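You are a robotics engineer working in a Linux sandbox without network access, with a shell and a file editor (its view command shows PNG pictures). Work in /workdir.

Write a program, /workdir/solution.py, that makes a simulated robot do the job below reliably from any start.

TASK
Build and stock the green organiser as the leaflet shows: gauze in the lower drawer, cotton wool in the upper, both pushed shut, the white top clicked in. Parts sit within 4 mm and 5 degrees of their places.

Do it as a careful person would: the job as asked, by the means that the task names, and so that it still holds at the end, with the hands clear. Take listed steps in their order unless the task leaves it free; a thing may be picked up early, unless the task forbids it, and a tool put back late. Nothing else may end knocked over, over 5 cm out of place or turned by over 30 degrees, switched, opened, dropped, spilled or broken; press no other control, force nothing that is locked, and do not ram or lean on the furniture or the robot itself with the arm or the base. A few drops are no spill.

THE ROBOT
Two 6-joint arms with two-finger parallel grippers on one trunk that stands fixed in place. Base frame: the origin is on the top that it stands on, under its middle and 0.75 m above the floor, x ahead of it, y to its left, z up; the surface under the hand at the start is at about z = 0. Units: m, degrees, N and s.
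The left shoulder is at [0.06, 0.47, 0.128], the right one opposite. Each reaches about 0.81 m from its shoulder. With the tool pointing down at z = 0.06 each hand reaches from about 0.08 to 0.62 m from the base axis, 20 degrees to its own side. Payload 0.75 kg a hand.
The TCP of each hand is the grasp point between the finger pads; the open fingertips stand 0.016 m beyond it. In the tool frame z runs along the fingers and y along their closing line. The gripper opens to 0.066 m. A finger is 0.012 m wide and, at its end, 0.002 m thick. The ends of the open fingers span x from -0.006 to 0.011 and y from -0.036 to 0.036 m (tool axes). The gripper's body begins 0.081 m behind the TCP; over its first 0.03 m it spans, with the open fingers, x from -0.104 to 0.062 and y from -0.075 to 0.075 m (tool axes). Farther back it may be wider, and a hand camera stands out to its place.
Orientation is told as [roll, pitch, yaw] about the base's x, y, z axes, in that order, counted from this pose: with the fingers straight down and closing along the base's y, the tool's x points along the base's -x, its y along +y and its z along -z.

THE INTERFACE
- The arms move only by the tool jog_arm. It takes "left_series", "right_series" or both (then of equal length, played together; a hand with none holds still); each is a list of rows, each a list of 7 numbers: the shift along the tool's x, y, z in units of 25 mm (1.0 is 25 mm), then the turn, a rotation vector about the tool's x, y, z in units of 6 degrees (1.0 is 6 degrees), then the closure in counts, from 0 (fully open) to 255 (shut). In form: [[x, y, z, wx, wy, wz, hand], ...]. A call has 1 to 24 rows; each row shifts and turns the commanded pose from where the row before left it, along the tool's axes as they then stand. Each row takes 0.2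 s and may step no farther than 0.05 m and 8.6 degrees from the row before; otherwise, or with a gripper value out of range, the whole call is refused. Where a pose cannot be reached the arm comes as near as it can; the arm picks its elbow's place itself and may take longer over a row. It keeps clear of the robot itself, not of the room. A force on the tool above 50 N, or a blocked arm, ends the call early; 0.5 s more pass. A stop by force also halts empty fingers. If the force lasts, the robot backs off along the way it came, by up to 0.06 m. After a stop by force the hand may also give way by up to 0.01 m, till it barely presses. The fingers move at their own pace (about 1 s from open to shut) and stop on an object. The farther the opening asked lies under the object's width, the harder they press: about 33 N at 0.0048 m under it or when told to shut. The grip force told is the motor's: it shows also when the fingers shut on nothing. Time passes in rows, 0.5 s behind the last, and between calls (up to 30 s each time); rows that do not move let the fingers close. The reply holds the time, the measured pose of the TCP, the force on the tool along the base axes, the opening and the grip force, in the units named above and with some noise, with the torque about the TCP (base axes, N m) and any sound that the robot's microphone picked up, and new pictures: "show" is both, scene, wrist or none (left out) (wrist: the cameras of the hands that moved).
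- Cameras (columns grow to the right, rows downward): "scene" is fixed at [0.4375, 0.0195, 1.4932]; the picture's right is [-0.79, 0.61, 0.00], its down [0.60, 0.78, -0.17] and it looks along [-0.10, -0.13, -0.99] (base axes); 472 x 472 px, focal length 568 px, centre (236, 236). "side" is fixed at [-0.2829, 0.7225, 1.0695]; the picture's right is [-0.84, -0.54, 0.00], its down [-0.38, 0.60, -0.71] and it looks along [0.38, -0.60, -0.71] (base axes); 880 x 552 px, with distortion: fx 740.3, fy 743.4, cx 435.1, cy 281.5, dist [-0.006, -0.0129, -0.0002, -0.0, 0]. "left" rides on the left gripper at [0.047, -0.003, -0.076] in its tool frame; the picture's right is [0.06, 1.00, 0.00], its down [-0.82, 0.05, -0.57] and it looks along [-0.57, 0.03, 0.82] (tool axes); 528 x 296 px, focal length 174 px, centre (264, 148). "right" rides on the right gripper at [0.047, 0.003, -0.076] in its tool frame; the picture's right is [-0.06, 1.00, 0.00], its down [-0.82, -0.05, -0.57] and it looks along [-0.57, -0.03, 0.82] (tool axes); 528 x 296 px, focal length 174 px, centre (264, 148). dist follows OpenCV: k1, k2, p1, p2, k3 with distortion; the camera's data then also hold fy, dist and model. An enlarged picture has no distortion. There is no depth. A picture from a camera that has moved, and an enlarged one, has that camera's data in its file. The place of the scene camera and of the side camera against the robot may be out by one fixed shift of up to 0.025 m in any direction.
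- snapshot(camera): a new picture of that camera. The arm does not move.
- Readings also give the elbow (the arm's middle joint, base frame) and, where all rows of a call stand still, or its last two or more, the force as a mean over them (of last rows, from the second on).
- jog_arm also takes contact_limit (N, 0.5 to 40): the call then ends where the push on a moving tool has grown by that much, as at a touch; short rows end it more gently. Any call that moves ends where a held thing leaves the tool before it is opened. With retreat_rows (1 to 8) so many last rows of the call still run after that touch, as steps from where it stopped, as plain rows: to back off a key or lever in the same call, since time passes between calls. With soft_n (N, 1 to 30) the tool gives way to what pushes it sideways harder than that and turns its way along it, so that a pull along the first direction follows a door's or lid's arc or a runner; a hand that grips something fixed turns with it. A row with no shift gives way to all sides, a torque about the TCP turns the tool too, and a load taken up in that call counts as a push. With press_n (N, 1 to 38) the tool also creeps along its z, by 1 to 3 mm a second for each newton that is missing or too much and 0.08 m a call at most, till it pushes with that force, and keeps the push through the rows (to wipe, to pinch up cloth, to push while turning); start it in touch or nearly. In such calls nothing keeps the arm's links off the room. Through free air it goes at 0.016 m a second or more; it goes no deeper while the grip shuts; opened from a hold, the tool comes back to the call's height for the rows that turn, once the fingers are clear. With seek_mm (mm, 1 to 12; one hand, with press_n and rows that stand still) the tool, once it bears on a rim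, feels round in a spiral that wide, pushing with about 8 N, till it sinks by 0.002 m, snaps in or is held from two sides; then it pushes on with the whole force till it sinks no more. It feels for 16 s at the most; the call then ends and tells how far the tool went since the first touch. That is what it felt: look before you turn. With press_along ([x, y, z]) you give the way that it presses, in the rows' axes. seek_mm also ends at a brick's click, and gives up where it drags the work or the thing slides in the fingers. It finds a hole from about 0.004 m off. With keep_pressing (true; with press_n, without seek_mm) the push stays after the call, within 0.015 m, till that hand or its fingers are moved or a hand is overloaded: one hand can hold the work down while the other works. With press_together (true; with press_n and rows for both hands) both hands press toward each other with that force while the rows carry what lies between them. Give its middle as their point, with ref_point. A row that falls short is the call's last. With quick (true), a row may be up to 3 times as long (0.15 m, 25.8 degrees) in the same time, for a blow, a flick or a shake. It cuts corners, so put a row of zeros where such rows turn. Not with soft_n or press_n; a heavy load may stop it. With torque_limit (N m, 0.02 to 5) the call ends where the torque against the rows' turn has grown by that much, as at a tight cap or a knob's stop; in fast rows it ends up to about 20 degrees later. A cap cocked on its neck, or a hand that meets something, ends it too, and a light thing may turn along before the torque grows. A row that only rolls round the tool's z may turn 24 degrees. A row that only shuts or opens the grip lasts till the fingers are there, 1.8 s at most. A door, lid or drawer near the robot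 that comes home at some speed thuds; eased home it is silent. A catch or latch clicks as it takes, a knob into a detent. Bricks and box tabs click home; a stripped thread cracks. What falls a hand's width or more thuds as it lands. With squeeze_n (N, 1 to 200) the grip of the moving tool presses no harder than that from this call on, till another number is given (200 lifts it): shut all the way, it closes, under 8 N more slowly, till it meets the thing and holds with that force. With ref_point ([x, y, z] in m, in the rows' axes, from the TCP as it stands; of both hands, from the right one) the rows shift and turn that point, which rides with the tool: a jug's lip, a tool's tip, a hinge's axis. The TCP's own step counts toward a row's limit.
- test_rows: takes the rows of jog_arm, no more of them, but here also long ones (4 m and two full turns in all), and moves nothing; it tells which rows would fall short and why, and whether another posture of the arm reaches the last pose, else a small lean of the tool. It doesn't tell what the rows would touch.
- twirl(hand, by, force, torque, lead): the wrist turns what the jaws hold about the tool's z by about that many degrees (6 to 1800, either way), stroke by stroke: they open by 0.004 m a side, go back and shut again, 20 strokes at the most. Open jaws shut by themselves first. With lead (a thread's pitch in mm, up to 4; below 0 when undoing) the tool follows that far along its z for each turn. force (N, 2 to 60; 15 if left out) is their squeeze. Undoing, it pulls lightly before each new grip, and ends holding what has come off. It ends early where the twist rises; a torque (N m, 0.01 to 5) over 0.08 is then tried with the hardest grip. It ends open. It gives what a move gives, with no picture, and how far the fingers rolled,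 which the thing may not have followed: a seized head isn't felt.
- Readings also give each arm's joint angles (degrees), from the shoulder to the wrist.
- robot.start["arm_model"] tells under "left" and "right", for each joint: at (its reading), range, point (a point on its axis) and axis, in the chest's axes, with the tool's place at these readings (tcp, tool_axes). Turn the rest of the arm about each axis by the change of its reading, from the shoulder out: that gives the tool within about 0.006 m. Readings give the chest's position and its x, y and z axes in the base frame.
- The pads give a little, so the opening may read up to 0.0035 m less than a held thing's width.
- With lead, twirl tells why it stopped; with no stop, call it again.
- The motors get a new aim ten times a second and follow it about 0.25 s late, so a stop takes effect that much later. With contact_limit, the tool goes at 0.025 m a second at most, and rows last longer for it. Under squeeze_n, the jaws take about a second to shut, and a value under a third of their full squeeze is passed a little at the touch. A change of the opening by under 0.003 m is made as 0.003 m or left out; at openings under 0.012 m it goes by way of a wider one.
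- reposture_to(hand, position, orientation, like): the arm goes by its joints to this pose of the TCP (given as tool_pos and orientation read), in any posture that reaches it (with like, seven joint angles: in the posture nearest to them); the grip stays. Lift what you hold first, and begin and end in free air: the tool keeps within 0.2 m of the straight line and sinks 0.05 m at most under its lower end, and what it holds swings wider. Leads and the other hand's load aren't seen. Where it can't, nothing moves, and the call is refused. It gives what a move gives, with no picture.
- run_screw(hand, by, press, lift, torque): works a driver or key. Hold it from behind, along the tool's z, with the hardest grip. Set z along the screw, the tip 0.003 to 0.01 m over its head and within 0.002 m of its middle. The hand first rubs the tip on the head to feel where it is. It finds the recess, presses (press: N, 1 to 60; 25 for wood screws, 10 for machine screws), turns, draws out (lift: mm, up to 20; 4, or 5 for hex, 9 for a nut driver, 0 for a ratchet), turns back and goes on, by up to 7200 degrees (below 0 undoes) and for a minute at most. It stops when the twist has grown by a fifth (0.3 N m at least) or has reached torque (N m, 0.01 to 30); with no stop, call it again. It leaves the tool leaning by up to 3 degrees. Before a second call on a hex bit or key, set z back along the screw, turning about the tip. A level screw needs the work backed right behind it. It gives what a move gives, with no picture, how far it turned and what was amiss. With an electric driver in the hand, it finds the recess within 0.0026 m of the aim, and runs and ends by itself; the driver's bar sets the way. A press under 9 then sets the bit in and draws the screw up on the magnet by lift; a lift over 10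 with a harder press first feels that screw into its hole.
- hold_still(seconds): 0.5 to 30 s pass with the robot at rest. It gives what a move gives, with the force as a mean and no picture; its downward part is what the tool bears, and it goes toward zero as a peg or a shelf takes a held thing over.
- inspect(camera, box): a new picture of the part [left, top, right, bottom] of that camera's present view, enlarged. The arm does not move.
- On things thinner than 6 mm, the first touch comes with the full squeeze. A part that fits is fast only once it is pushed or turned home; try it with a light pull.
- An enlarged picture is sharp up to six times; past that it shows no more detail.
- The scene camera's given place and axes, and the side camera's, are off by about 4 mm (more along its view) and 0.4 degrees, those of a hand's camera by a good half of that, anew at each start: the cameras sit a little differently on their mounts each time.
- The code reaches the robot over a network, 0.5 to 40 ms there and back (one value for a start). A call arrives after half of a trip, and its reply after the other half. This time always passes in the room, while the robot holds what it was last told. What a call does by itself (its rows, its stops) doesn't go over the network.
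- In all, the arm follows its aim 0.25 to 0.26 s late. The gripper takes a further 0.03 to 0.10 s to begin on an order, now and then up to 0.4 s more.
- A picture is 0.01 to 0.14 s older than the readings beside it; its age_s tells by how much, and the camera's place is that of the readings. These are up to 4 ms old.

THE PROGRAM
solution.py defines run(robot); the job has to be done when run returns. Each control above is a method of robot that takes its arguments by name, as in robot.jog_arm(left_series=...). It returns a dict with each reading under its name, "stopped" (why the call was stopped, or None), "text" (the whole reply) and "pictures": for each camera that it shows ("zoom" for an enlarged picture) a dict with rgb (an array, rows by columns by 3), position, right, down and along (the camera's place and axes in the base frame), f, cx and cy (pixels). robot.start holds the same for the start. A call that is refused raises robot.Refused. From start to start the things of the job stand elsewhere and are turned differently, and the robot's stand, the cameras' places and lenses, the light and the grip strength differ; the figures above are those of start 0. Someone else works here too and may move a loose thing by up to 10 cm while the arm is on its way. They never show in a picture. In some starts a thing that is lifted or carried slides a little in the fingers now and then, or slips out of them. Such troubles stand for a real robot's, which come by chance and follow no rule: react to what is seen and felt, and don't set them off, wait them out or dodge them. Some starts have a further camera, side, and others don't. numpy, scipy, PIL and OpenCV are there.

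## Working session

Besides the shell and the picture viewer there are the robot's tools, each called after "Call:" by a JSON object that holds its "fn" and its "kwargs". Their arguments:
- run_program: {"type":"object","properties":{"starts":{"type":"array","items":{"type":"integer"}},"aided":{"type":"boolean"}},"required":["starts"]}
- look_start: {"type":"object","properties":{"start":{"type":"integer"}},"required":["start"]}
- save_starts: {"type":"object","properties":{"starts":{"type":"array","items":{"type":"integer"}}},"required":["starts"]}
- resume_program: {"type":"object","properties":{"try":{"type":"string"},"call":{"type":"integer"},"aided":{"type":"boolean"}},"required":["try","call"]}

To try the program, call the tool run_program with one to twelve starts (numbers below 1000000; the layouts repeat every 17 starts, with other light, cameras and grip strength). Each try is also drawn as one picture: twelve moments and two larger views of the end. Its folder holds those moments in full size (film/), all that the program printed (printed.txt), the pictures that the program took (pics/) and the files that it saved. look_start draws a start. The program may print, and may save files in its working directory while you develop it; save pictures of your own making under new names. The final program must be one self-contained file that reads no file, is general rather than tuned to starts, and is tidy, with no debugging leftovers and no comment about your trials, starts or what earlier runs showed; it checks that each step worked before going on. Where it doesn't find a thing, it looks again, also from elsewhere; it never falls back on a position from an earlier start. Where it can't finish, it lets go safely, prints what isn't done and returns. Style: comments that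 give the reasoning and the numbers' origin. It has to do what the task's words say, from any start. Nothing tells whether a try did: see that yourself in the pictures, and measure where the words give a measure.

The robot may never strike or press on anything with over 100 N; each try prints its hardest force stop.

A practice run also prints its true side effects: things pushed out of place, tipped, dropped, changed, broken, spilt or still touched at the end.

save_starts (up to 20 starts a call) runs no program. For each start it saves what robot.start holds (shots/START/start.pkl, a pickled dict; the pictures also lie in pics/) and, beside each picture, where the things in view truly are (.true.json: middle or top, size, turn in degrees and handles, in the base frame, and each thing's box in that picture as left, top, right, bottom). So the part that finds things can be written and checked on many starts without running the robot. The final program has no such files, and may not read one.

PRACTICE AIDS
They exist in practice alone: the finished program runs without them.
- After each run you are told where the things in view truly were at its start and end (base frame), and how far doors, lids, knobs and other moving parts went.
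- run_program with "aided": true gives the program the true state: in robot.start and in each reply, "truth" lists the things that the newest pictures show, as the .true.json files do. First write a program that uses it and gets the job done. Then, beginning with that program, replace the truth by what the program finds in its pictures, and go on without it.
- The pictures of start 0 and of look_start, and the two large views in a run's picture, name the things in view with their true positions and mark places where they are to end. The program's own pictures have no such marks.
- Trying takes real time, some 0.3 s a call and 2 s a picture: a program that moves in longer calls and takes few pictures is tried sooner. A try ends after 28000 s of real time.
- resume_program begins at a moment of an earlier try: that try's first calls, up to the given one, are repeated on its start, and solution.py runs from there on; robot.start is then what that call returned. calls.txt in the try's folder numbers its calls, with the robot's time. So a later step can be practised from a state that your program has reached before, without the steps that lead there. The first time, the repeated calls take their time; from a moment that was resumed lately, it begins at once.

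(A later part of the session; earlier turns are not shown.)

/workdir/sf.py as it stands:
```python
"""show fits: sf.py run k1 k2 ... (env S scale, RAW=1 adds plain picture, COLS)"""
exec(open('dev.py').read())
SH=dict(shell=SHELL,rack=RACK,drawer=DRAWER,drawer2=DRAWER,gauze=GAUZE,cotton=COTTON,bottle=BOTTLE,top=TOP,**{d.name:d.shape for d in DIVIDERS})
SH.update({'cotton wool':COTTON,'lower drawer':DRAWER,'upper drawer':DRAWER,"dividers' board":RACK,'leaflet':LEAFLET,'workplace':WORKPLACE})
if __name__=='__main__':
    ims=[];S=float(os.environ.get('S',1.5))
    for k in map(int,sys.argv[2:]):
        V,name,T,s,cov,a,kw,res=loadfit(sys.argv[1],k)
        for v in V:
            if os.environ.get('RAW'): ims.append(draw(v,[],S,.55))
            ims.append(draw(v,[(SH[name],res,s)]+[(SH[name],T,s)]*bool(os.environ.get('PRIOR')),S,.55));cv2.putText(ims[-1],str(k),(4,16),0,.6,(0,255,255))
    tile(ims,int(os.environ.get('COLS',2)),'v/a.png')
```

```bash
cd /workdir && grep . runs/025_start108/printed.txt | grep 'drawer' | grep -v measure | awk '/plan SetAside upper/{f=1} f' | sed 's/  */ /g; s/\[ /[/g; s/ sd .*//' | grep upper | head -22 | cut -c1-170; grep "c778\]\|c777\]\|c776\]" runs/025_start108/printed.txt | cut -c1-150
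```

```text
[808s c372] plan SetAside upper drawer left cost [0.68] at [45.51 -19.49 35.83] z [0. 0.34 -0.94] x [-0. -0.94 -0.34] end [96.17 -229.57 -1.41] 2.1s
[816s c375] plan SetAside upper drawer left cost [0.73] at [-45.51 -9.56 36.42] z [-0. -0.5 -0.87] x [-0. -0.87 0.5 ] end [96.17 -229.57 -1.41] 1.2s
[821s c379] fit 126 upper drawer*: match 0.85 sup 198 ev 128 d [-1.17 -0.72 0.27 0.08 0.13 0.06]
[823s c382] fit 127 upper drawer: match 0.89 sup 168 ev 111 d [0.53 -0.08 0.07 -0.1 -0.34 -0.02]
[846s c394] do DONE SetAside upper drawer 37.8s
[1079s c514] plan DrawerJob upper drawer right cost [0.9] at [45.51 -55.57 35.35] z [0. 0. -1.] x [-0. -1. 0.] end [-74.35 -60.7 46. ] 2.3s
[1088s c519] fit 156 upper drawer*: match 0.43 sup 129 ev 26 d [-5.05 -11.72 -6.04 0.27 0.33 0.3 ]
[1091s c522] fit 157 upper drawer: match 0.37 sup 95 ev 17 d [-0.41 -0.35 0.5 0.45 0.3 0.1 ]
[1124s c540] fit 161 upper drawer: 0-7 match 0.32 sup 83 ev 2 d [-3.62 -0.05 -0.38 0.26 -1.86 -0.09]
[1126s c540] fit 162 upper drawer*: 0-7 match 0.45 sup 104 ev 32 d [-1.46 -15.76 -14.16 -8.11 -0.53 -1.68]
[1132s c547] fit 164 upper drawer: 0-7 match 0.36 sup 70 ev 11 d [1.16 1.27 -1.61 2.28 -0.25 -0.25]
[1134s c547] fit 165 upper drawer*: 0-14 match 0.38 sup 46 ev 34 d [1.06 -14.93 -3.1 5.58 -0.07 0.92]
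upper drawer: the upper drawer is not where it should be
[1156s c557] fit 170 upper drawer: 0-7 match 0.29 sup 72 ev -5 d [-0.41 -3.42 -2.07 1.55 -0.36 -0.35]
[1160s c557] fit 171 upper drawer*: 0-7 match 0.47 sup 86 ev 23 d [6.77 16.05 -4.97 18.68 -0.05 1.91]
[1171s c563] fit 174 upper drawer: 0-14 match 0.20 sup 31 ev -3 d [-6.83 6.55 4.04 -3.92 0.24 0.13]
[1172s c563] fit 175 upper drawer*: 0-7 match 0.57 sup 151 ev 57 d [-8.17 -31.56 14.87 -17.74 0.27 -1.92]
[1181s c572] fit 177 upper drawer: 0-14 match 0.48 sup 51 ev 60 d [1.21 -0.27 -1.27 5. -0.51 0.7 ]
[1182s c572] fit 178 upper drawer*: 0-14 match 0.67 sup 62 ev 114 d [2.66 -26.53 -7.64 6.85 -0.36 1.17]
[1192s c581] fit 181 upper drawer: 0-14 match 0.67 sup 61 ev 110 d [-0.26 -0.67 -0.31 0.15 0.01 0.12]
[1194s c581] fit 182 upper drawer*: 0-14 match 0.62 sup 58 ev 111 d [-0.88 12.42 2.64 -0.97 -0.12 -0.18]
[1204s c587] fit 185 upper drawer: 0-14 match 0.66 sup 60 ev 116 d [-0. 2.88 1.88 0.47 -0.06 -0.05]
[1460s c776] fit 287 shell: 0-7 match 0.65 sup 351 ev 190 d [-0.15  0.2   0.07  0.    0.01 -0.11] sd [0.22 0.15 0.2  0.06 0.1  0.07] 0.4s
[1461s c776] fit 288 shell*: 0-7 match 0.65 sup 351 ev 190 d [-0.15  0.21  0.06  0.    0.01 -0.11] sd [0.22 0.15 0.2  0.06 0.1  0.07] 0.9s
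[1463s c778] fit 289 upper drawer: 0-14 match 0.67 sup 60 ev 123 d [ 0.14  1.73  1.01  0.36 -0.13 -0.  ] sd [0.22 0.65 0.36 0.11 0.19 0.15] 0.1s
[1463s c778] fit 290 upper drawer*: 0-14 match 0.68 sup 61 ev 126 d [ 0.11  2.5   1.4   0.45 -0.18 -0.05] sd [0.22 0.65 0.36 0.11 0.19 0.15] 0.5s
[1463s c778] measure [ -75.51 -138.52   48.6     0.33   -0.07    0.1 ] cam [-0.11 -1.22  0.7   0.26  0.61 -0.07] ERR [-0.53 -0.17  0.65] yaw 0.1 tilt 
```

```bash
cd /workdir && S=1.3 python3 sf.py 025_start108 156 157 159 290
```

```text
(no output)
```

View /workdir/v/a.png

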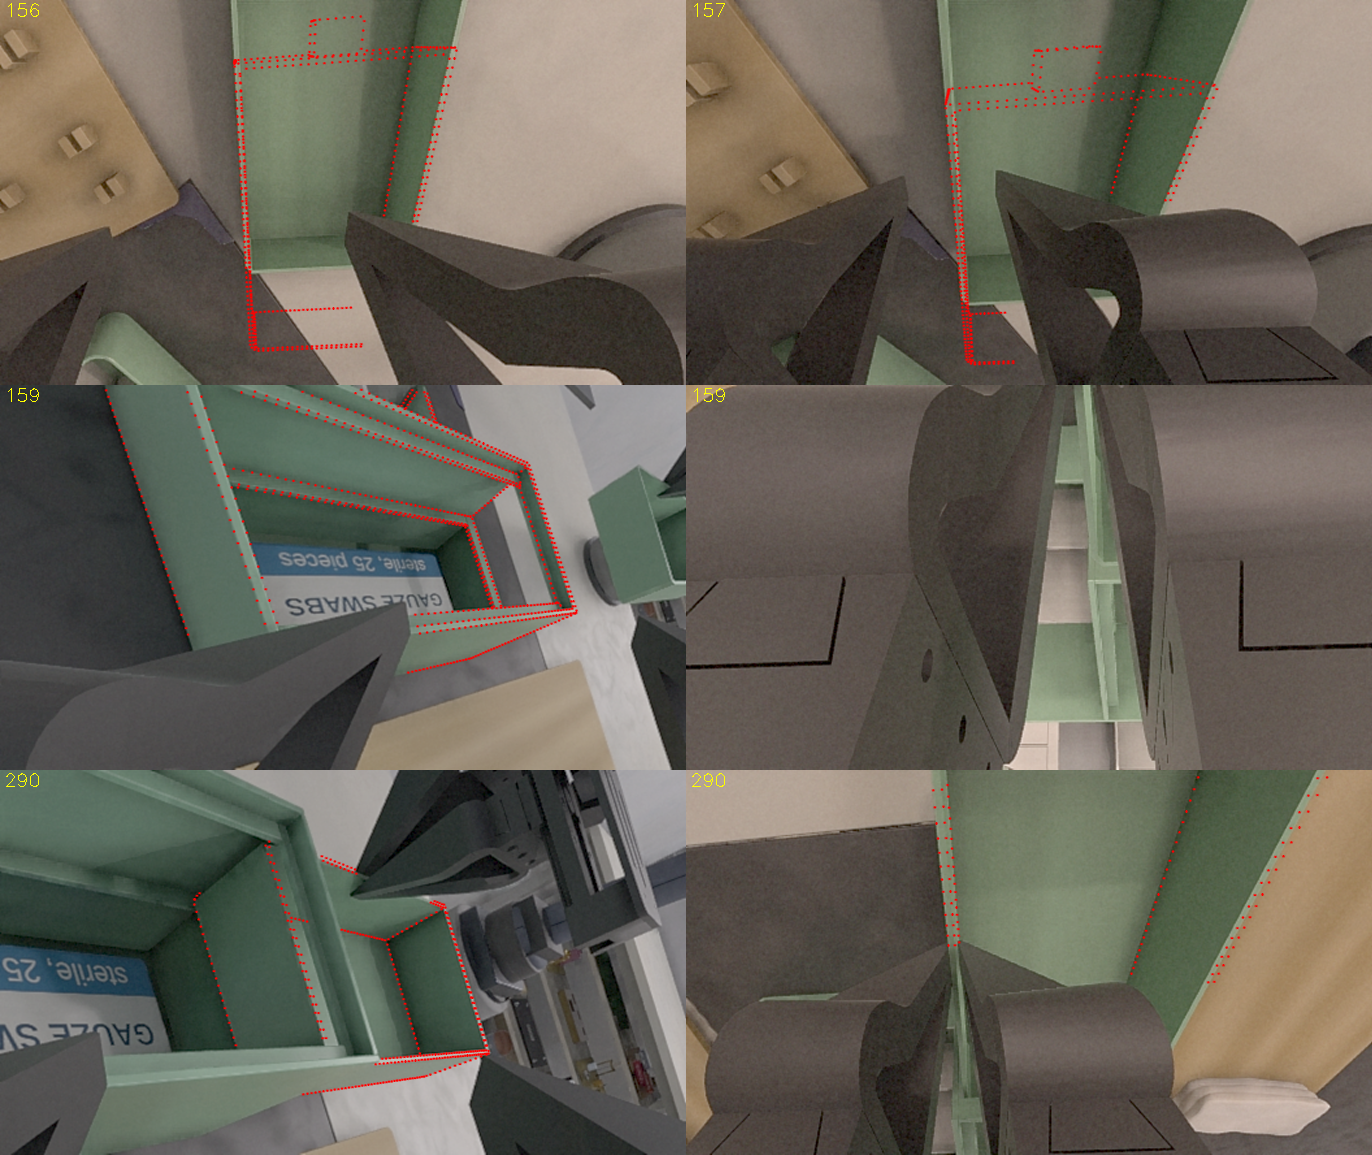

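```bash
cd /workdir && cat sec.sh; ./sec.sh 025_start108 862 878 | cut -c1-200; cat src/g_arm.py
```

```text
#!/bin/bash
# sec.sh run firstcall lastcall [keep fits]
awk -v a=$2 -v b=$3 '{if (match($0,/ c[0-9]+\]/)) c=substr($0,RSTART+2,RLENGTH-3)+0; if (c>=a && c<=b && length($0)) print}' /workdir/runs/$1/printed.txt | grep -v "${4:-] fit }\|roll_call \[\]\|clear_view" | sed 's/  */ /g; s/\[ /[/g; s/ cam \[[^]]*\]//; s/ sd \[[^]]*\]//; s/array//g; s/ tilt 0 z \[[^]]*\]//; s/ [0-9]\.[0-9]s$//' | cut -c1-${W:-170}
[1629s c862] measure [-74.84 -139.87 46.77 0.14 -0.01 -0.19] ERR [-0.69 0.56 -1.36] yaw -0.2 shell [0.482, -0.004, 0.047] -103.0
[1641s c869] measure [-74.19 -60.2 46.86 0.13 0.09 0.34] ERR [-1. 0.58 -0.27] yaw 0.3 shell [0.482, -0.004, 0.047] -103.0
[1662s c876] STOPPED stopped in row 5 (left hand): the held thing left the tool; the commanded pose is now the measured one
upper drawer: the left arm was stopped in row 5 (left hand): the held thing left the tool; the commanded pose is now the measured one


# --------------------------------------------------------------------------------------
# Moving an arm. Postures and poses are the true ones, that is, the readings plus the joints' offsets.
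# --------------------------------------------------------------------------------------

ROW_TIME, MAX_ROWS = 0.2, 23   # a call's 24th row is kept for settling
ROW_UNITS = np.repeat([25 * MM, 6 * DEG], 3)
FULL_OPENING = 66 * MM
EMPTY = 0.7 * MM         # the thinnest wall reads more than twice this in the grip
FRICTION = np.array([0.12, 0.62, 0.45, 0.03, 0.2, 0.2]) * DEG   # how far each joint trails its aim
STIFFNESS = np.array([43, 265, 227, 78, 37, 10])                # N m per radian by which a joint is held off its aim
SCATTER = 0.12 * DEG     # a joint sticks and slips, so each of its moves ends about this far off
FREE = 14 * MM           # room kept on the way through open air


@dataclass
class Hand:
    opening: float = FULL_OPENING
    load: Thing = None
    grip: np.ndarray = None       # the load's pose in the tool frame
    source: list = None           # the tool's poses at which the load had been lifted and gripped


class Arm:
    def __init__(self, bench, name):
        self.bench, self.name = bench, name
        start = bench.robot.start
        self.chain = Chain(start["arm_model"][name], np.array(start["chest position"]))
        self.hand, self.closure = Hand(), 0
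        self.offsets = np.zeros(6)
        self.take_readings(start)
        self.given_mount = inverse(self.read_tool) @ given_camera(start["pictures"][name])
        self.mount = self.given_mount
        self.berth = 15 * MM      # till the offsets are known
        self.forget_command()

    def take_readings(self, reply):
        roll, pitch, yaw = np.radians(reply[self.name + "_orientation"])
        self.read_tool = pose(reply[self.name + "_tool_pos"], rot(EZ * yaw) @ rot(EY * pitch) @ rot(EX * roll)) @ DOWN
        self.hand.opening = max(reply[self.name + "_gripper_width"], 0.0)
        load = self.hand.load
        if load and self.hand.opening < EMPTY:
            self.hand.load = None
            self.bench.lose(load)
        elif load:
            load.pose = self.tool @ self.hand.grip

    def forget_command(self):
        """At the start and after a stop, the robot's aim is about where the tool is."""
        self.command, self.droop = self.read_tool, np.zeros(6)

    @property
    def joints(self):
        return self.chain.joints(self.read_tool) + self.offsets

    @property
    def tool(self):
        return self.chain.tool(self.joints)

    @property
    def other(self):
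        return next(arm for arm in self.bench.arms if arm is not self)

    def strain(self, q):
        return strain(q - self.offsets)

    # ---- room

    def parts(self, postures, hand):
        upper, fore, tool = self.chain.frames(np.atleast_2d(postures))
        parts = [(UPPER_ARM, upper), (FOREARM, fore), (OUTRIGGER, tool), (PALM, tool), (fingers(round(hand.opening / MM)), tool)]
        return parts + ([(hand.load.solids, tool @ hand.grip)] if hand.load else [])

    def bodies(self, postures=None, hand=None, berth=0.0):
        parts = self.parts(self.joints if postures is None else postures, hand or Hand(self.hand.opening))
        return [Body(solids, T, berth + self.berth) for solids, poses in parts for T in poses]

    def obstacles(self):
        return self.bench.bodies() + self.other.bodies(berth=6 * MM)

    def clearance(self, postures, hand, obstacles, enough=FREE):
        """For each posture, the least room around the arm and its load, up to `enough`."""
        parts = self.parts(postures, hand)
        least = FOREARM.gaps(OUTRIGGER, inverse(parts[1][1]) @ parts[2][1], 1 * MM) + enough - 1 * MM
        for body in obstacles:
            if body is not hand.load:
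                back, berth = inverse(body.pose), math.hypot(body.berth, self.berth)
                for solids, poses in parts[1:] if body.solids is PEDESTAL else parts:
                    least = np.minimum(least, body.solids.gaps(solids, back @ poses, enough + berth) - berth)
        return least

    def is_free(self, postures, obstacles, hand=None):
        return self.clearance(postures, hand or self.hand, obstacles) > FREE - 0.1 * MM

    # ---- rows

    def jog(self, rows, **options):
        reply = self.bench.call("jog_arm", **{self.name + "_series": rows}, **options)
        if reply["stopped"]:
            self.forget_command()
        return reply

    def follow(self, postures, in_air=True, may_stop=True):
        """One row for each posture and one to settle. Each joint's aim leads it by its friction and droop."""
        start, here, side, rows = self.joints, self.joints, np.zeros(6), []
        trust = np.where(np.abs(postures[-1] - here) > 4 * DEG, 0.7, 0.3)
        for q in (*postures, postures[-1]):
            moves = np.abs(q - here) > 0.04 * DEG
            here, side = np.where(moves, q, here), np.where(moves, np.sign(q - here), side)
            aim = self.chain.tool(here - self.offsets + self.droop + side * FRICTION)
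            step = numbers(inverse(self.command) @ aim)
            step /= max(1, norm(step[:3]) / (49 * MM), norm(step[3:]) / (8.4 * DEG))   # the longest row allowed
            rows.append([*map(float, step / ROW_UNITS), self.closure])
            self.command = self.command @ small(step)
        reply = self.jog(rows)
        if reply["stopped"] and may_stop:
            self.back_off([start, *postures])
            raise Setback(f"the {self.name} arm was {reply['stopped']}")
        if in_air:
            self.droop += trust * np.abs(side) * np.clip(here - self.joints, -1.5 * DEG, 1.5 * DEG)
        return reply

    def back_off(self, postures):
        """Goes back the way it came, and from now on keeps farther from the furniture that was near."""
        here = self.joints
        for body in self.bench.fixtures[1:]:
            body.berth += 5 * MM * (not self.is_free(here, [body])[0])
        self.follow(postures[max(sweep(postures, here).argmin() - 1, 0)::-1], in_air=False, may_stop=False)

    def swing(self, goal):
        """Straight through joint space, easing in and out."""
        start = self.joints
        tools = self.chain.tool(np.linspace(start, goal, 11))
        pace = np.max([np.divide(gap(a, b), (34 * MM, 6 * DEG)) for a, b in zip(tools, tools[1:])]) * 10
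        calls = math.ceil(pace / (MAX_ROWS - 3) + 1e-9)
        for end in np.linspace(start, goal, calls + 1)[1:]:
            rows = np.arange(math.ceil(pace / calls) + 2)
            speed = np.minimum(np.minimum(rows + 1, rows[::-1] + 1), 3)
            self.follow(self.joints + np.outer(np.cumsum(speed) / speed.sum(), end - self.joints))

    def line(self, start, goal, step, turn_step=4 * DEG):
        distance, angle = gap(start, goal)
        count = max(1, math.ceil(max(distance / step, angle / turn_step)))
        return self.chain.joints(np.array([between(start, goal, (k + 1) / count) for k in range(count)]))

    def glide(self, *goals, speed=0.06, in_air=True):
        """The tool goes along straight lines."""
        postures = np.vstack([self.line(a, b, speed * ROW_TIME) for a, b in zip((self.tool, *goals), goals)])
        for part in np.array_split(postures, math.ceil(len(postures) / MAX_ROWS)):
            self.follow(part, in_air)

    def steer(self, goal, points, gauge):
        """Corrects till the points (tool frame) are where the goal has them, by as few joints as will do.
        The gauge is a matrix that turns a miss into parts of what is allowed."""
        def misses(q):
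            return ((apply(goal, points) - apply(self.chain.tool(q), points)) @ gauge).ravel()

        for _ in range(5):
            here, miss = self.joints, misses(self.joints)
            if np.abs(miss).max() < 1:
                return
            if sweep(here, self.chain.joints(goal)) > 12 * MM:
                self.glide(goal)
                continue
            rates = np.transpose([(miss - misses(here + 1e-4 * axis)) / 1e-4 for axis in np.eye(6)])
            choices = []
            for used in itertools.product((1, 0), repeat=6):
                change = np.linalg.lstsq(rates * used, miss, rcond=1e-3)[0]
                choices.append((norm(miss - rates @ change) ** 2 + norm(rates * used * SCATTER) ** 2, change))
            change = min(choices, key=lambda choice: choice[0])[1]
            if not change.any():
                return
            self.follow([here + change])

    def press(self, force):
        """Leans the fingertips on what they touch and eases off again. Each joint's aim is moved by just
        what gives its share of the force, so that nothing is pushed sideways."""
        here = self.joints
        tips = apply_each(self.chain.tool(here + 1e-4 * np.eye(6)), TIP * EZ[None])[:, 0]
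        torques = (tips - apply(self.tool, TIP * EZ)) @ force / 1e-4
        return self.follow(here + np.outer(np.r_[0.1:1:8j, 1, 1, 1:0:5j], torques / STIFFNESS), in_air=False)

    @contextmanager
    def venture(self):
        """Whatever is done within, a setback brings the tool straight back to where it is now."""
        start = self.tool
        try:
            yield
        except Setback:
            self.glide(start, speed=0.03, in_air=False)
            raise

    def set_opening(self, opening, **options):
        closure = round(255 * (1 - min(opening / FULL_OPENING, 1)))
        if closure != self.closure:
            self.closure = closure
            self.jog([[0.0] * 6 + [closure]], **options)

    # ---- routes

    def stations(self, count):
        """Random easy postures with the hand above the clutter."""
        random = self.bench.random
        places = self.chain.shoulder * (1, 1, 0) + random.uniform((-0.16, -0.5, CLUTTER + 0.04), (0.44, 0.5, 0.38), (count, 3))
        q = self.chain.joints(np.array([pose(p, rot(np.r_[random.normal(0, 0.35, 2), 0]) @ rot(EZ * random.uniform(-4, 4))) @ DOWN
                                        for p in places]))
        return q[self.strain(q) < 1]

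    def travel(self, goal):
        if sweep(goal, self.joints) > 2 * MM:
            for q in Router(self, goal).route():
                self.swing(q)

    def travel_to_any(self, postures, reserved=()):
        """Goes to the first of the postures that is free, also of the reserved bodies, and within reach."""
        obstacles = self.obstacles() + list(reserved)
        free = (q for q in postures if self.strain(q) < np.inf and self.is_free(q, obstacles)[0])
        for q in itertools.islice(free, 3):
            try:
                return self.travel(q)
            except Setback:
                continue
        raise Setback(f"no free place for the {self.name} arm")

    def give_way(self, reserved):
        """Leaves the reserved bodies' space, if it can with 50 mm to spare."""
        if not self.is_free(self.joints, reserved)[0]:
            stations = self.stations(800)
            room = self.clearance(stations, self.hand, reserved, 50 * MM)
            self.travel_to_any(stations[np.argsort(sweep(stations, self.joints) - 10 * room)], reserved)

    def viewpoints(self, target, distances, slants, count=800):
        """Postures that put the target into the upper half of the picture, which the fingers leave clear."""
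        random = self.bench.random
        tools = [pose(target) @ turn(EZ, random.uniform(-math.pi, math.pi)) @ turn(EY, random.uniform(*slants) * DEG)
                 @ shift(z=random.uniform(*distances)) @ DOWN @ turn(EZ, random.uniform(-math.pi, math.pi))
                 @ turn(EX, -18 * DEG) @ inverse(self.mount) for _ in range(count)]
        q = self.chain.joints(np.array(tools))
        return q[self.strain(q) < 1]


class Router:
    """Finds postures for an arm to swing through; if it can, over the clutter, which may have been moved."""

    STEP = 12 * MM

    def __init__(self, arm, goal):
        self.arm, self.obstacles, self.ends = arm, arm.obstacles(), np.array([arm.joints, goal])
        self.rooms = arm.clearance(self.ends, arm.hand, self.obstacles).clip((-np.inf, 0)) - 1.5 * MM
        self.growth, self.plenty = 0.06, FREE - 0.1 * MM

    def roomy(self, q):
        """Near a tight end, less room will do."""
        need = (self.rooms + self.growth * sweep(q[:, None], self.ends)).min(1).clip(max=self.plenty)
        return self.arm.clearance(q, self.arm.hand, self.obstacles) >= need

    def passes(self, a, b):
        q = np.linspace(a, b, 3 + int(sweep(a, b) / self.STEP))
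        return all(self.roomy(q[k::3]).all() for k in range(3))

    def raised(self, q):
        arm = self.arm
        lowest = min(apply(poses[0], solids.corners)[:, 2].min() for solids, poses in arm.parts(q, arm.hand)[2:])
        for rise in np.arange(arm.bench.table + CLUTTER + FREE - lowest, 10 * MM, -30 * MM):
            higher = arm.chain.joints(shift(z=rise) @ arm.chain.tool(q))
            if arm.strain(higher) < np.inf and self.passes(q, higher):
                return [q, higher]
        return [q]

    def targets(self, routes):
        """Postures anywhere, and around the ends of the routes."""
        arm, random = self.arm, self.arm.bench.random
        tips = np.array([routes[k][-1] for k in random.integers(len(routes), size=30)])
        nudges = np.array([pose(step) for step in random.normal(0, 0.07, (len(tips), 3))])
        q = np.vstack([arm.stations(30), arm.chain.joints(nudges @ arm.chain.tool(tips)),
                       tips + random.normal(0, 20 * DEG, tips.shape) * random.integers(2, size=tips.shape)])
        return q[arm.strain(q) < np.inf]

    def grow(self, routes, targets):
        """Adds to the routes the nearest one's extension toward each target, as far as there is room. Returns these."""
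        tips = np.array([route[-1] for route in routes])
        nearest = sweep(targets[:, None], tips).argmin(1)
        ends, going = tips[nearest], np.arange(len(targets))
        while len(going):
            parts = (np.arange(4) * self.STEP / (sweep(targets[going], ends[going])[:, None] + 1e-9)).clip(max=1)
            q = ends[going, None] + parts[..., None] * (targets - ends)[going, None]
            steps = self.roomy(q[:, 1:].reshape(-1, 6)).reshape(-1, 3).cumprod(1).sum(1)
            ends[going] = q[np.arange(len(q)), steps]
            going = going[(steps == 3) & (parts[:, 3] < 1)]
        longer = [routes[k] + [end] for k, end in zip(nearest, ends)]
        routes += [route for route in longer if sweep(*route[-2:]) > MM]
        return longer

    def shortened(self, route):
        short, rest = route[:1], route[1:]
        while rest:
            k = next((k for k in range(len(rest) - 1, 0, -1) if self.passes(short[-1], rest[k])), 0)
            short, rest = short + [rest[k]], rest[k + 1:]
        return short

    def route(self):
        if sweep(*self.ends) < 0.1 and self.passes(*self.ends):
            return self.ends[1:]
        out, home = map(self.raised, self.ends)
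        if self.passes(out[-1], home[-1]):
            return out[1:] + home[::-1]
        # Two trees of routes grow from the ends by turns, till they meet. Each round settles for less room.
        trees = [out, out[:1]], [home, home[:1]]
        for k, (self.growth, self.plenty) in enumerate(np.linspace((self.growth, self.plenty), (0, -0.7 * self.arm.berth), 40)):
            grown = self.grow(trees[k % 2], self.targets(trees[k % 2]))
            answers = self.grow(trees[1 - k % 2], np.array([route[-1] for route in grown]))
            whole = [(a + b[-2::-1])[::(-1) ** k] for a, b in zip(grown, answers) if sweep(a[-1], b[-1]) < MM]
            if whole:
                return self.shortened(min(whole, key=lambda route: sweep(route[1:], route[:-1]).sum()))[1:]
        raise Setback(f"no free way for the {self.arm.name} arm")
```

```bash
cd /workdir && cat > rep.sh <<'EOF'
#!/bin/bash
# rep.sh run first last : raw replies, condensed
awk -v a=$2 -v b=$3 '/^--- /{c=$2; arm=($0 ~ /left_series/)?"left":"right"; if(c>=a&&c<=b) printf "\n%s %s %s", $2, arm, $5} c>=a && c<=b && ($0 ~ "^"arm"_(tool_pos|orientation|gripper_width|ft_force)" || /stopped|heard/){$1="";printf " |%s",$0}' /workdir/runs/$1/replies.txt | cut -c1-${W:-150}; echo
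EOF
chmod +x rep.sh; ./rep.sh 025_start108 861 877
```

```text
863 left 12)] | [0.3833, 0.1376, 0.0663] | [-2.4, -11.8, -12.5] | [-8.2, 9.4, -0.2] | 0.0021
864 left 1)] | [0.3833, 0.1377, 0.0659] | [-2.4, -11.8, -12.5] | [-6.2, 7.6, -0.5] | 0.0221
865 left 4)] | [0.3788, 0.14, 0.0993] | [-2.5, -11.6, -12.2] | [1.1, -0.2, -7.7] | 0.0221
870 right 6)] | [0.3147, -0.0037, 0.1885] | [66.5, 21.6, -61.1] | [-0.3, 2.2, -7.0] | 0.066
871 right 17)] | [0.3514, -0.0937, 0.2405] | [15.4, 55.5, -154.2] | [0.6, 2.3, -5.4] | 0.066
872 right 17)] | [0.2688, -0.1537, 0.2568] | [-11.4, 20.1, 137.4] | [0.8, 1.0, -5.8] | 0.066
873 left 1), | [0.3785, 0.1396, 0.0996] | [-2.4, -11.7, -12.3] | [2.4, -1.9, -0.7] | 0.0021
874 left 5)] | [0.3771, 0.1409, 0.1491] | [-1.8, -10.4, -12.2] | [1.7, -1.6, -13.2] | 0.0021
875 left 15)] | [0.3493, 0.1337, 0.1469] | [26.8, -9.1, -74.2] | [8.2, -14.2, -3.4] | 0.0049
876 left 15)] | [0.3333, 0.122, 0.1537] | [34.1, 0.0, -95.6] | [-0.8, 1.7, -1.0] | 0.0 | in row 5 (left hand): the held thing left the tool; the comma
877 left 6)] | [0.3482, 0.1337, 0.1449] | [27.1, -8.7, -74.4] | [-6.8, 10.0, -2.8] | 0.0
```

```bash
cd /workdir && W=200 ./sec.sh 025_start114 372 600 | head -60
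```

```text
[923s c374] measure [44.47 46.3 3.05 -0.45 -0.26 89.56] ERR [0.77 0.6 1.06] yaw -0.4 shell [0.405, -0.103, 0.049] -104.0
[923s c374] do DONE DividerJob tall short divider [0.51 0.59 0.94] 76.4s
[929s c376] plan DrawerJob lower drawer left cost [0.48] at [42.27 -2.43 32.74] z [0. 0.34 -0.94] x [-0. 0.94 0.34] end [-74.35 -100.7 2.2 ]
[937s c376] plan DrawerJob lower drawer left cost [0.46] at [42.27 -2.43 32.74] z [0. 0.34 -0.94] x [-0. 0.94 0.34] end [-74.35 -100.7 2.2 ]
[943s c376] plan DrawerJob lower drawer left cost [0.48] at [42.27 -2.43 32.74] z [0. 0.34 -0.94] x [-0. 0.94 0.34] end [-74.35 -100.7 2.2 ]
[950s c376] plan DrawerJob lower drawer left cost [0.48] at [-42.27 -2.43 32.74] z [0. 0.34 -0.94] x [-0. -0.94 -0.34] end [-74.35 -100.7 2.2 ]
[953s c376] plan DrawerJob lower drawer left cost [0.48] at [-42.27 -2.43 32.74] z [0. 0.34 -0.94] x [-0. -0.94 -0.34] end [-74.35 -100.7 2.2 ]
[955s c376] plan DrawerJob lower drawer left cost [0.48] at [-42.27 -2.43 32.74] z [0. 0.34 -0.94] x [-0. -0.94 -0.34] end [-74.35 -100.7 2.2 ]
[957s c376] plan DrawerJob lower drawer left cost [0.48] at [-42.27 -2.43 32.74] z [0. 0.34 -0.94] x [-0. -0.94 -0.34] end [-74.35 -100.7 2.2 ]
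[957s c376] plan ShiftShell shell right cost [3.46] at [7.91 77.11 100.84] z [-0.17 0. -0.98] x [-0.98 0. 0.17] end [26.35 9.24 -2.21] 30.8s
[973s c378] plan ShiftShell shell right cost [3.46] at [7.91 77.11 100.84] z [-0.17 0. -0.98] x [-0.98 0. 0.17] end [26.35 9.24 -2.21]
[985s c388] take ('width', 0.0022, 24.4) 12.4s
[996s c395] examine shell True at [40.7 -12.63 4.62] err [-3. -15. -1.]
[996s c395] do DONE ShiftShell shell 38.4s
[1001s c395] plan DrawerJob lower drawer left cost [0.48] at [-42.27 -2.43 32.74] z [0. 0.34 -0.94] x [-0. -0.94 -0.34] end [-74.35 -100.7 2.2 ]
[1004s c395] plan SetAside bottle right cost [0.0] at [0. 0. 112.29] z [0. 0. -1.] x [-0.5 -0.87 0. ] end [34.3 -235.32 -2.52]
[1011s c397] plan SetAside bottle right cost [0.0] at [0. 0. 112.29] z [0. 0. -1.] x [-0.5 -0.87 0. ] end [29.88 -216.46 -2.48]
[1024s c406] take ('width', 0.0213, 25.0) 12.7s
[1038s c413] do DONE SetAside bottle 34.2s
[1043s c413] plan DrawerJob lower drawer left cost [0.48] at [-42.27 -2.43 32.74] z [0. 0.34 -0.94] x [-0. -0.94 -0.34] end [-74.35 -100.7 2.2 ]
[1057s c424] take ('width', 0.0017, 25.1) 13.8s
[1074s c432] __init__ [104.43 -89.33 145.04]
[1078s c434] measure [-75.23 -166.33 115.24 -0.05 0.09 -0.33] ERR [-0.92 -14.45 -0.91] yaw -0.3 tilt 1 z [0.117, 0.159] shell [0.405, -0.127, 0.049] -104.0
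[1088s c439] measure [-76.68 -165.34 29.42 -0.42 0.58 0.06] ERR [-2.93 -14.51 0.54] yaw 0.1 tilt 1 z [0.028, 0.069] shell [0.405, -0.127, 0.049] -104.0
[1100s c445] measure [-70.75 -155.78 5.6 0.4 -0.11 1.09] ERR [-0.33 -16.09 -0.14] yaw 0.1 tilt 1 z [0.003, 0.045] shell [0.407, -0.127, 0.049] -104.0
[1117s c455] measure [-70.88 -147.61 1.89 0.79 -0.03 0.59] ERR [-1.96 -11.53 -1. ] yaw -0.4 tilt 1 z [0.0, 0.042] shell [0.416, -0.131, 0.049] -106.0
[1125s c460] measure [-70.34 -164.45 2.87 0.51 0.1 3.02] ERR [-0.83 -15.2 -0.96] yaw 0.0 tilt 1 z [0.001, 0.043] shell [0.416, -0.131, 0.049] -106.0
[1131s c465] measure [-73.82 -151.84 7.4 0.52 0.02 0.01] ERR [-2.16 -14.97 -0.29] yaw 0.0 tilt 1 z [0.005, 0.047] shell [0.416, -0.131, 0.049] -106.0
[1148s c471] measure [-69.25 -147.62 3.35 0.27 -0.26 0.79] ERR [-2.7 -11.2 -0.45] yaw -0.2 shell [0.425, -0.134, 0.049] -108.0 12.8s
lower drawer: the shell has moved
[1173s c478] __init__ [145.58 -144.28 210.08] 12.1s
[1174s c480] measure [-71.3 -167.24 119.92 0.31 -0.36 0.38] ERR [-1.27 -13.47 -0.12] yaw -0.6 tilt 1 z [0.122, 0.163] shell [0.425, -0.134, 0.049] -108.0
[1181s c485] measure [-75.6 -166.14 29.86 -0.05 -0.49 0.64] ERR [-2.9 -14.44 -0.04] yaw -0.4 tilt 1 z [0.029, 0.07] shell [0.425, -0.134, 0.049] -108.0
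[1187s c490] measure [-70.66 -157.98 7.65 -0.06 -0.41 1.13] ERR [-1.43 -14.53 -0.97] yaw 0.1 tilt 1 z [0.006, 0.047] shell [0.428, -0.135, 0.049] -109.0
[1194s c496] measure [-74.9 -153.69 6.79 0.12 0.16 -0.09] ERR [-2.22 -14.24 -0.87] yaw -0.1 shell [0.428, -0.135, 0.049] -109.0
[1211s c501] measure [-69.93 -150.81 2.25 0.2 0.13 0.82] ERR [-0.75 -15.74 -0.57] yaw 0.8 shell [0.436, -0.138, 0.049] -110.0 14.6s
[1218s c506] measure [-70.73 -164.86 2.29 -0.13 0.33 1.56] ERR [-3.05 -14.61 -0.49] yaw -0.4 shell [0.436, -0.138, 0.049] -111.0
[1223s c511] measure [-74.86 -152.35 6.18 0.2 0.09 -0.08] ERR [-3.85 -14.31 -0.52] yaw -0.1 shell [0.436, -0.138, 0.049] -111.0
lower drawer: the shell is not where it should be
[1243s c520] examine shell True at [40.7 -12.63 4.62] err [31. -39. 4.]
[1255s c524] __init__ [107.02 -112.38 141.62]
[1257s c526] measure [-68.45 -167.24 115.13 -0.24 0.12 -0.09] ERR [-3.96 -18.07 -3. ] yaw -0.1 tilt 1 z [0.119, 0.161] shell [0.444, -0.139, 0.049] -112.0
[1267s c531] measure [-71.71 -161.87 32.15 0.41 -0.79 0.57] ERR [-3.29 -15.34 -0.73] yaw 0.6 tilt 1 z [0.03, 0.073] shell [0.444, -0.139, 0.049] -112.0
[1285s c540] measure [-69.63 -148.99 15.9 11.45 -3.25 -0.53] ERR [-2.82 -14.68 -3.12] yaw 0.2 tilt 12 z [-0.002, 0.075] shell [0.444, -0.139, 0.049] -112.0
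[1307s c549] measure [-71.01 -150.6 15.42 11.56 -2.1 -0.11] ERR [-1.94 -15.64 -3.62] yaw 0.7 tilt 12 z [-0.002, 0.073] shell [0.444, -0.139, 0.049] -112.0 13.4s
[1327s c558] measure [-71.82 -151.68 16.11 11.13 -3.94 -0.53] ERR [-2.91 -15.3 -2.86] yaw 0.1 tilt 12 z [-0.002, 0.075] shell [0.444, -0.139, 0.049] -112.0 11.8s
[1345s c568] measure [-75.06 -151.32 14.44 11.97 -0.18 -1.88] ERR [-3.7 -13.53 -3.69] yaw 0.1 tilt 12 z [-0.002, 0.071] shell [0.454, -0.145, 0.049] -112.0
[1353s c573] measure [-84.84 -163.69 2.08 -0.08 4.35 -1.48] ERR [-4.32 -14.8 -0.77] yaw -0.5 tilt 4 z [-0.002, 0.044] shell [0.454, -0.144, 0.049] -112.0
[1366s c582] measure [-75.99 -162.22 2.75 -0.63 3.71 0.14] ERR [-4.33 -14.59 -0.01] yaw -0.9 tilt 4 z [-0.002, 0.045] shell [0.462, -0.147, 0.049] -112.0
lower drawer: the shell has moved
lower drawer: no arm can get there
lower drawer: no arm can get there
lower drawer: no arm can get there
lower drawer: no arm can get there
Stopped, the lower drawer could not be put in its place. Not done: lower drawer, gauze, upper drawer, cotton wool, bottle, top.
[1404s c600] end
```

```bash
cd /workdir && cat src/c_models.py | head -120
```

```text
# --------------------------------------------------------------------------------------
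# The kit. Lengths are mm, measured from enlarged pictures and given for a shell 240 mm wide;
# the whole kit comes in one common scale, which is found from the shell.
# Shell frame: x to the right as seen from the drawers' side, y to the back, z up from its foot.
# --------------------------------------------------------------------------------------

FLOOR, FRONT, RIM = 2.2, 42.5, 99.6      # heights of the floor, the front wall and the tall walls
INSIDE_Y = 73.4                          # inner faces of the front and back walls
BAY_LEFT, BAY_RIGHT = -117.4, -31.3      # inner faces of the drawers' bay
BAY_X = (BAY_LEFT + BAY_RIGHT) / 2
RAIL, LEDGE = 46.0, 92.0                 # what the upper drawer and the top rest on
TRAY_LEFT, TRAY_RIGHT = -28.8, 117.4     # inner faces of the part that takes the dividers
TRAY_X = (TRAY_LEFT + TRAY_RIGHT) / 2
LOW_Y, TALL_Y = -23.0, 18.9              # grooves of the long dividers
THIRD = 24.35                            # grooves of the low short dividers, from the tray's middle
PLATE = 1.42                             # half a divider's thickness
DRAWER_X, DRAWER_Y, DRAWER_Z = 41.9, 74.7, 39.0
TOP_X, TOP_Y, TOP_Z = 42.3, 72.55, 16.4


def groove(x, y, facing, foot, height):
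    """Two ribs with flared tops, standing out from a wall; facing 0 is toward +y."""
    section = ((1.7, foot), (4.15, foot), (4.15, height), (1.7, height - 4))
    return [apply(level(x, y, 0, facing * DEG), [(side * u, v, z) for u, z in section for v in (0, 3.6)])
            for side in (-1, 1)]


def floor_holes():
    """The tray's floor has patches of oval holes, lying and standing by turns."""
    patches = [(k * 48.45, -48.75, 2, 2) for k in (-1, 0, 1)] + [(0, -2.05, 9, 1)] + [(k * 37.3, 47.45, 4, 1) for k in (-1, 1)]
    marks = []
    for x, y, columns, rows in patches:
        for i, j in itertools.product(range(2 * columns + 1), range(2 * rows + 1)):
            if (i + j) % 2 == 0:
                a, b, phase = (2.0, 3.15, 0) if j % 2 else (3.15, 2.0, math.pi / 2)
                for angle in phase + np.arange(6) * math.pi / 3:
                    c, s = math.cos(angle), math.sin(angle)
                    point = (TRAY_X + x + (i - columns) * 6.01 + a * c, y + (j - rows) * 6.71 + b * s, FLOOR)
                    marks.append([point, (-a * s, b * c, 0), (b * c, a * s, 0), EZ])
    return marks


def make_shell():
    def corner(radius, k):   # the rounded front right corner
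        return 108.5 + radius * math.sin(k * math.pi / 8), -64.5 - radius * math.cos(k * math.pi / 8)

    bay = BAY_LEFT, BAY_RIGHT
    solids = [prism([(-120, -76), (-120, 76), (120, 76)] + [corner(11.5, k) for k in range(5)], (0, FLOOR)),
              box((-120, BAY_LEFT), (-76, INSIDE_Y), (FLOOR, RIM)),
              box((BAY_RIGHT, TRAY_LEFT), (-76, INSIDE_Y), (FLOOR, RIM)),
              box((-120, 120), (INSIDE_Y, 76), (FLOOR, RIM)),
              box(bay, (-76, -INSIDE_Y), (90.4, RIM)),
              box(bay, (-76, -68.6), (RAIL - 2, RAIL)),
              box((TRAY_LEFT, 108.5), (-76, -INSIDE_Y), (FLOOR, FRONT))]
    solids += [prism([corner(r, j) for r in (8.9, 11.5) for j in (k, k + 1)], (FLOOR, FRONT)) for k in range(4)]
    for xs in ((BAY_LEFT, BAY_LEFT + 6.5), (BAY_RIGHT - 6.5, BAY_RIGHT)):
        solids += [box(xs, (-INSIDE_Y, INSIDE_Y), (LEDGE - 2, LEDGE)), box(xs, (-68.6, INSIDE_Y), (RAIL - 2, RAIL))]
    ys = np.linspace(-64.5, INSIDE_Y, 7)   # the right wall sweeps up toward the back
    zs = np.polyval(np.polyfit([-64.5, -40, 0, 40, INSIDE_Y], [FRONT, 49.9, 61.6, 79.3, RIM], 4), ys)
    solids += [[(x, ys[j], z) for x in (TRAY_RIGHT, 120) for j in (k, k + 1) for z in (FLOOR, zs[j])] for k in range(6)]
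    for y, height in ((LOW_Y, 40), (TALL_Y, 60)):
        solids += groove(TRAY_LEFT, y, -90, FLOOR, height) + groove(TRAY_RIGHT, y, 90, FLOOR, height)
    solids += groove(TRAY_X, INSIDE_Y, 180, FLOOR, 56.7)
    solids += groove(TRAY_X - THIRD, -INSIDE_Y, 0, FLOOR, 37.3) + groove(TRAY_X + THIRD, -INSIDE_Y, 0, FLOOR, 37.3)
    return Shape(solids, "green", floor_holes())


def divider_solids(length, height, grooves=()):
    """A plate along x on its tapered foot, with grooves on both faces."""
    half = length / 2
    solids = [np.vstack([box((-half, half), (-PLATE, PLATE), (6, height)), box((1 - half, half - 1), (-0.7, 0.7), (0,))])]
    for x in grooves:
        solids += groove(x, PLATE, 0, 6, height - 4) + groove(x, -PLATE, 180, 6, height - 4)
    return solids


def make_drawer():
    x, y, heights = DRAWER_X, DRAWER_Y, (1.8, DRAWER_Z)
    solids = [prism([(-x, -y), (x, -y), (x, y - 3.8), (x - 3.3, y), (3.3 - x, y), (-x, y - 3.8)], (0, 1.8)),
              box((-x, x), (-y, 1.9 - y), heights), box((3.3 - x, x - 3.3), (y - 1.9, y), heights),
              box((-9.5, 9.5), (-y - 12, -y), (14.7, 26.5))]
    for side in (-1, 1):
        solids += [box((side * x, side * (x - 1.9)), (1.9 - y, y - 3.8), heights),
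                   prism([(side * (x - u), y - v) for u, v in ((0, 3.8), (1.9, 3.8), (3.3, 1.9), (3.3, 0))], heights)]
    return Shape(solids, lambda u, v, w: "knob" if v < -y - 4 else "green")


def make_top():
    x, y, wall, heights = TOP_X, TOP_Y, 2.5, (3, TOP_Z)
    solids = [np.vstack([box((-x, x), (-y, y), (3,)), box((1 - x, x - 1), (1 - y, y - 1), (0,))]),
              box((wall - x, x - wall), (-1.7, 1.7), heights)]
    for side in (-1, 1):
        solids += [box((-x, x), (side * y, side * (y - wall)), heights),
                   box((side * x, side * (x - wall)), (wall - y, y - wall), heights)]
    return Shape(solids, "white")


def make_bottle():
    def paint(x, y, z):
        return "bright" if z > 96 else "brown" if z > 66 else "any"

    bands = [[point, np.cross(EZ, point), EZ * lighter, unit(point * (1, 1, 0))]
             for z, lighter in ((20.5, 1), (56.5, -1), (62.5, 0)) for point in ring(17.1, z, 36)]
    return Shape([np.vstack([ring(15.7, 0), ring(17.1, 4), ring(17.1, 73.5), ring(8, 94)]),
                  np.vstack([ring(10.8, 94), ring(10.8, 110.2)])], paint, bands, spacing=2.5)


def make_cotton():
    outline = [(sx * x, sy * y) for sx in (-1, 1) for sy in (-1, 1) for x, y in ((23, 42), (20.5, 49), (13, 52))]
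    return Shape([prism(outline, (0, 23))], "bright", rounded=True, roughness=1.2)


SHELL, DRAWER, TOP, BOTTLE, COTTON = make_shell(), make_drawer(), make_top(), make_bottle(), make_cotton()
GAUZE = Shape([box((-24.2, 24.2), (-52.4, 52.4), (0, 19.6))], "label", rounded=True)


@dataclass
class Divider:
```

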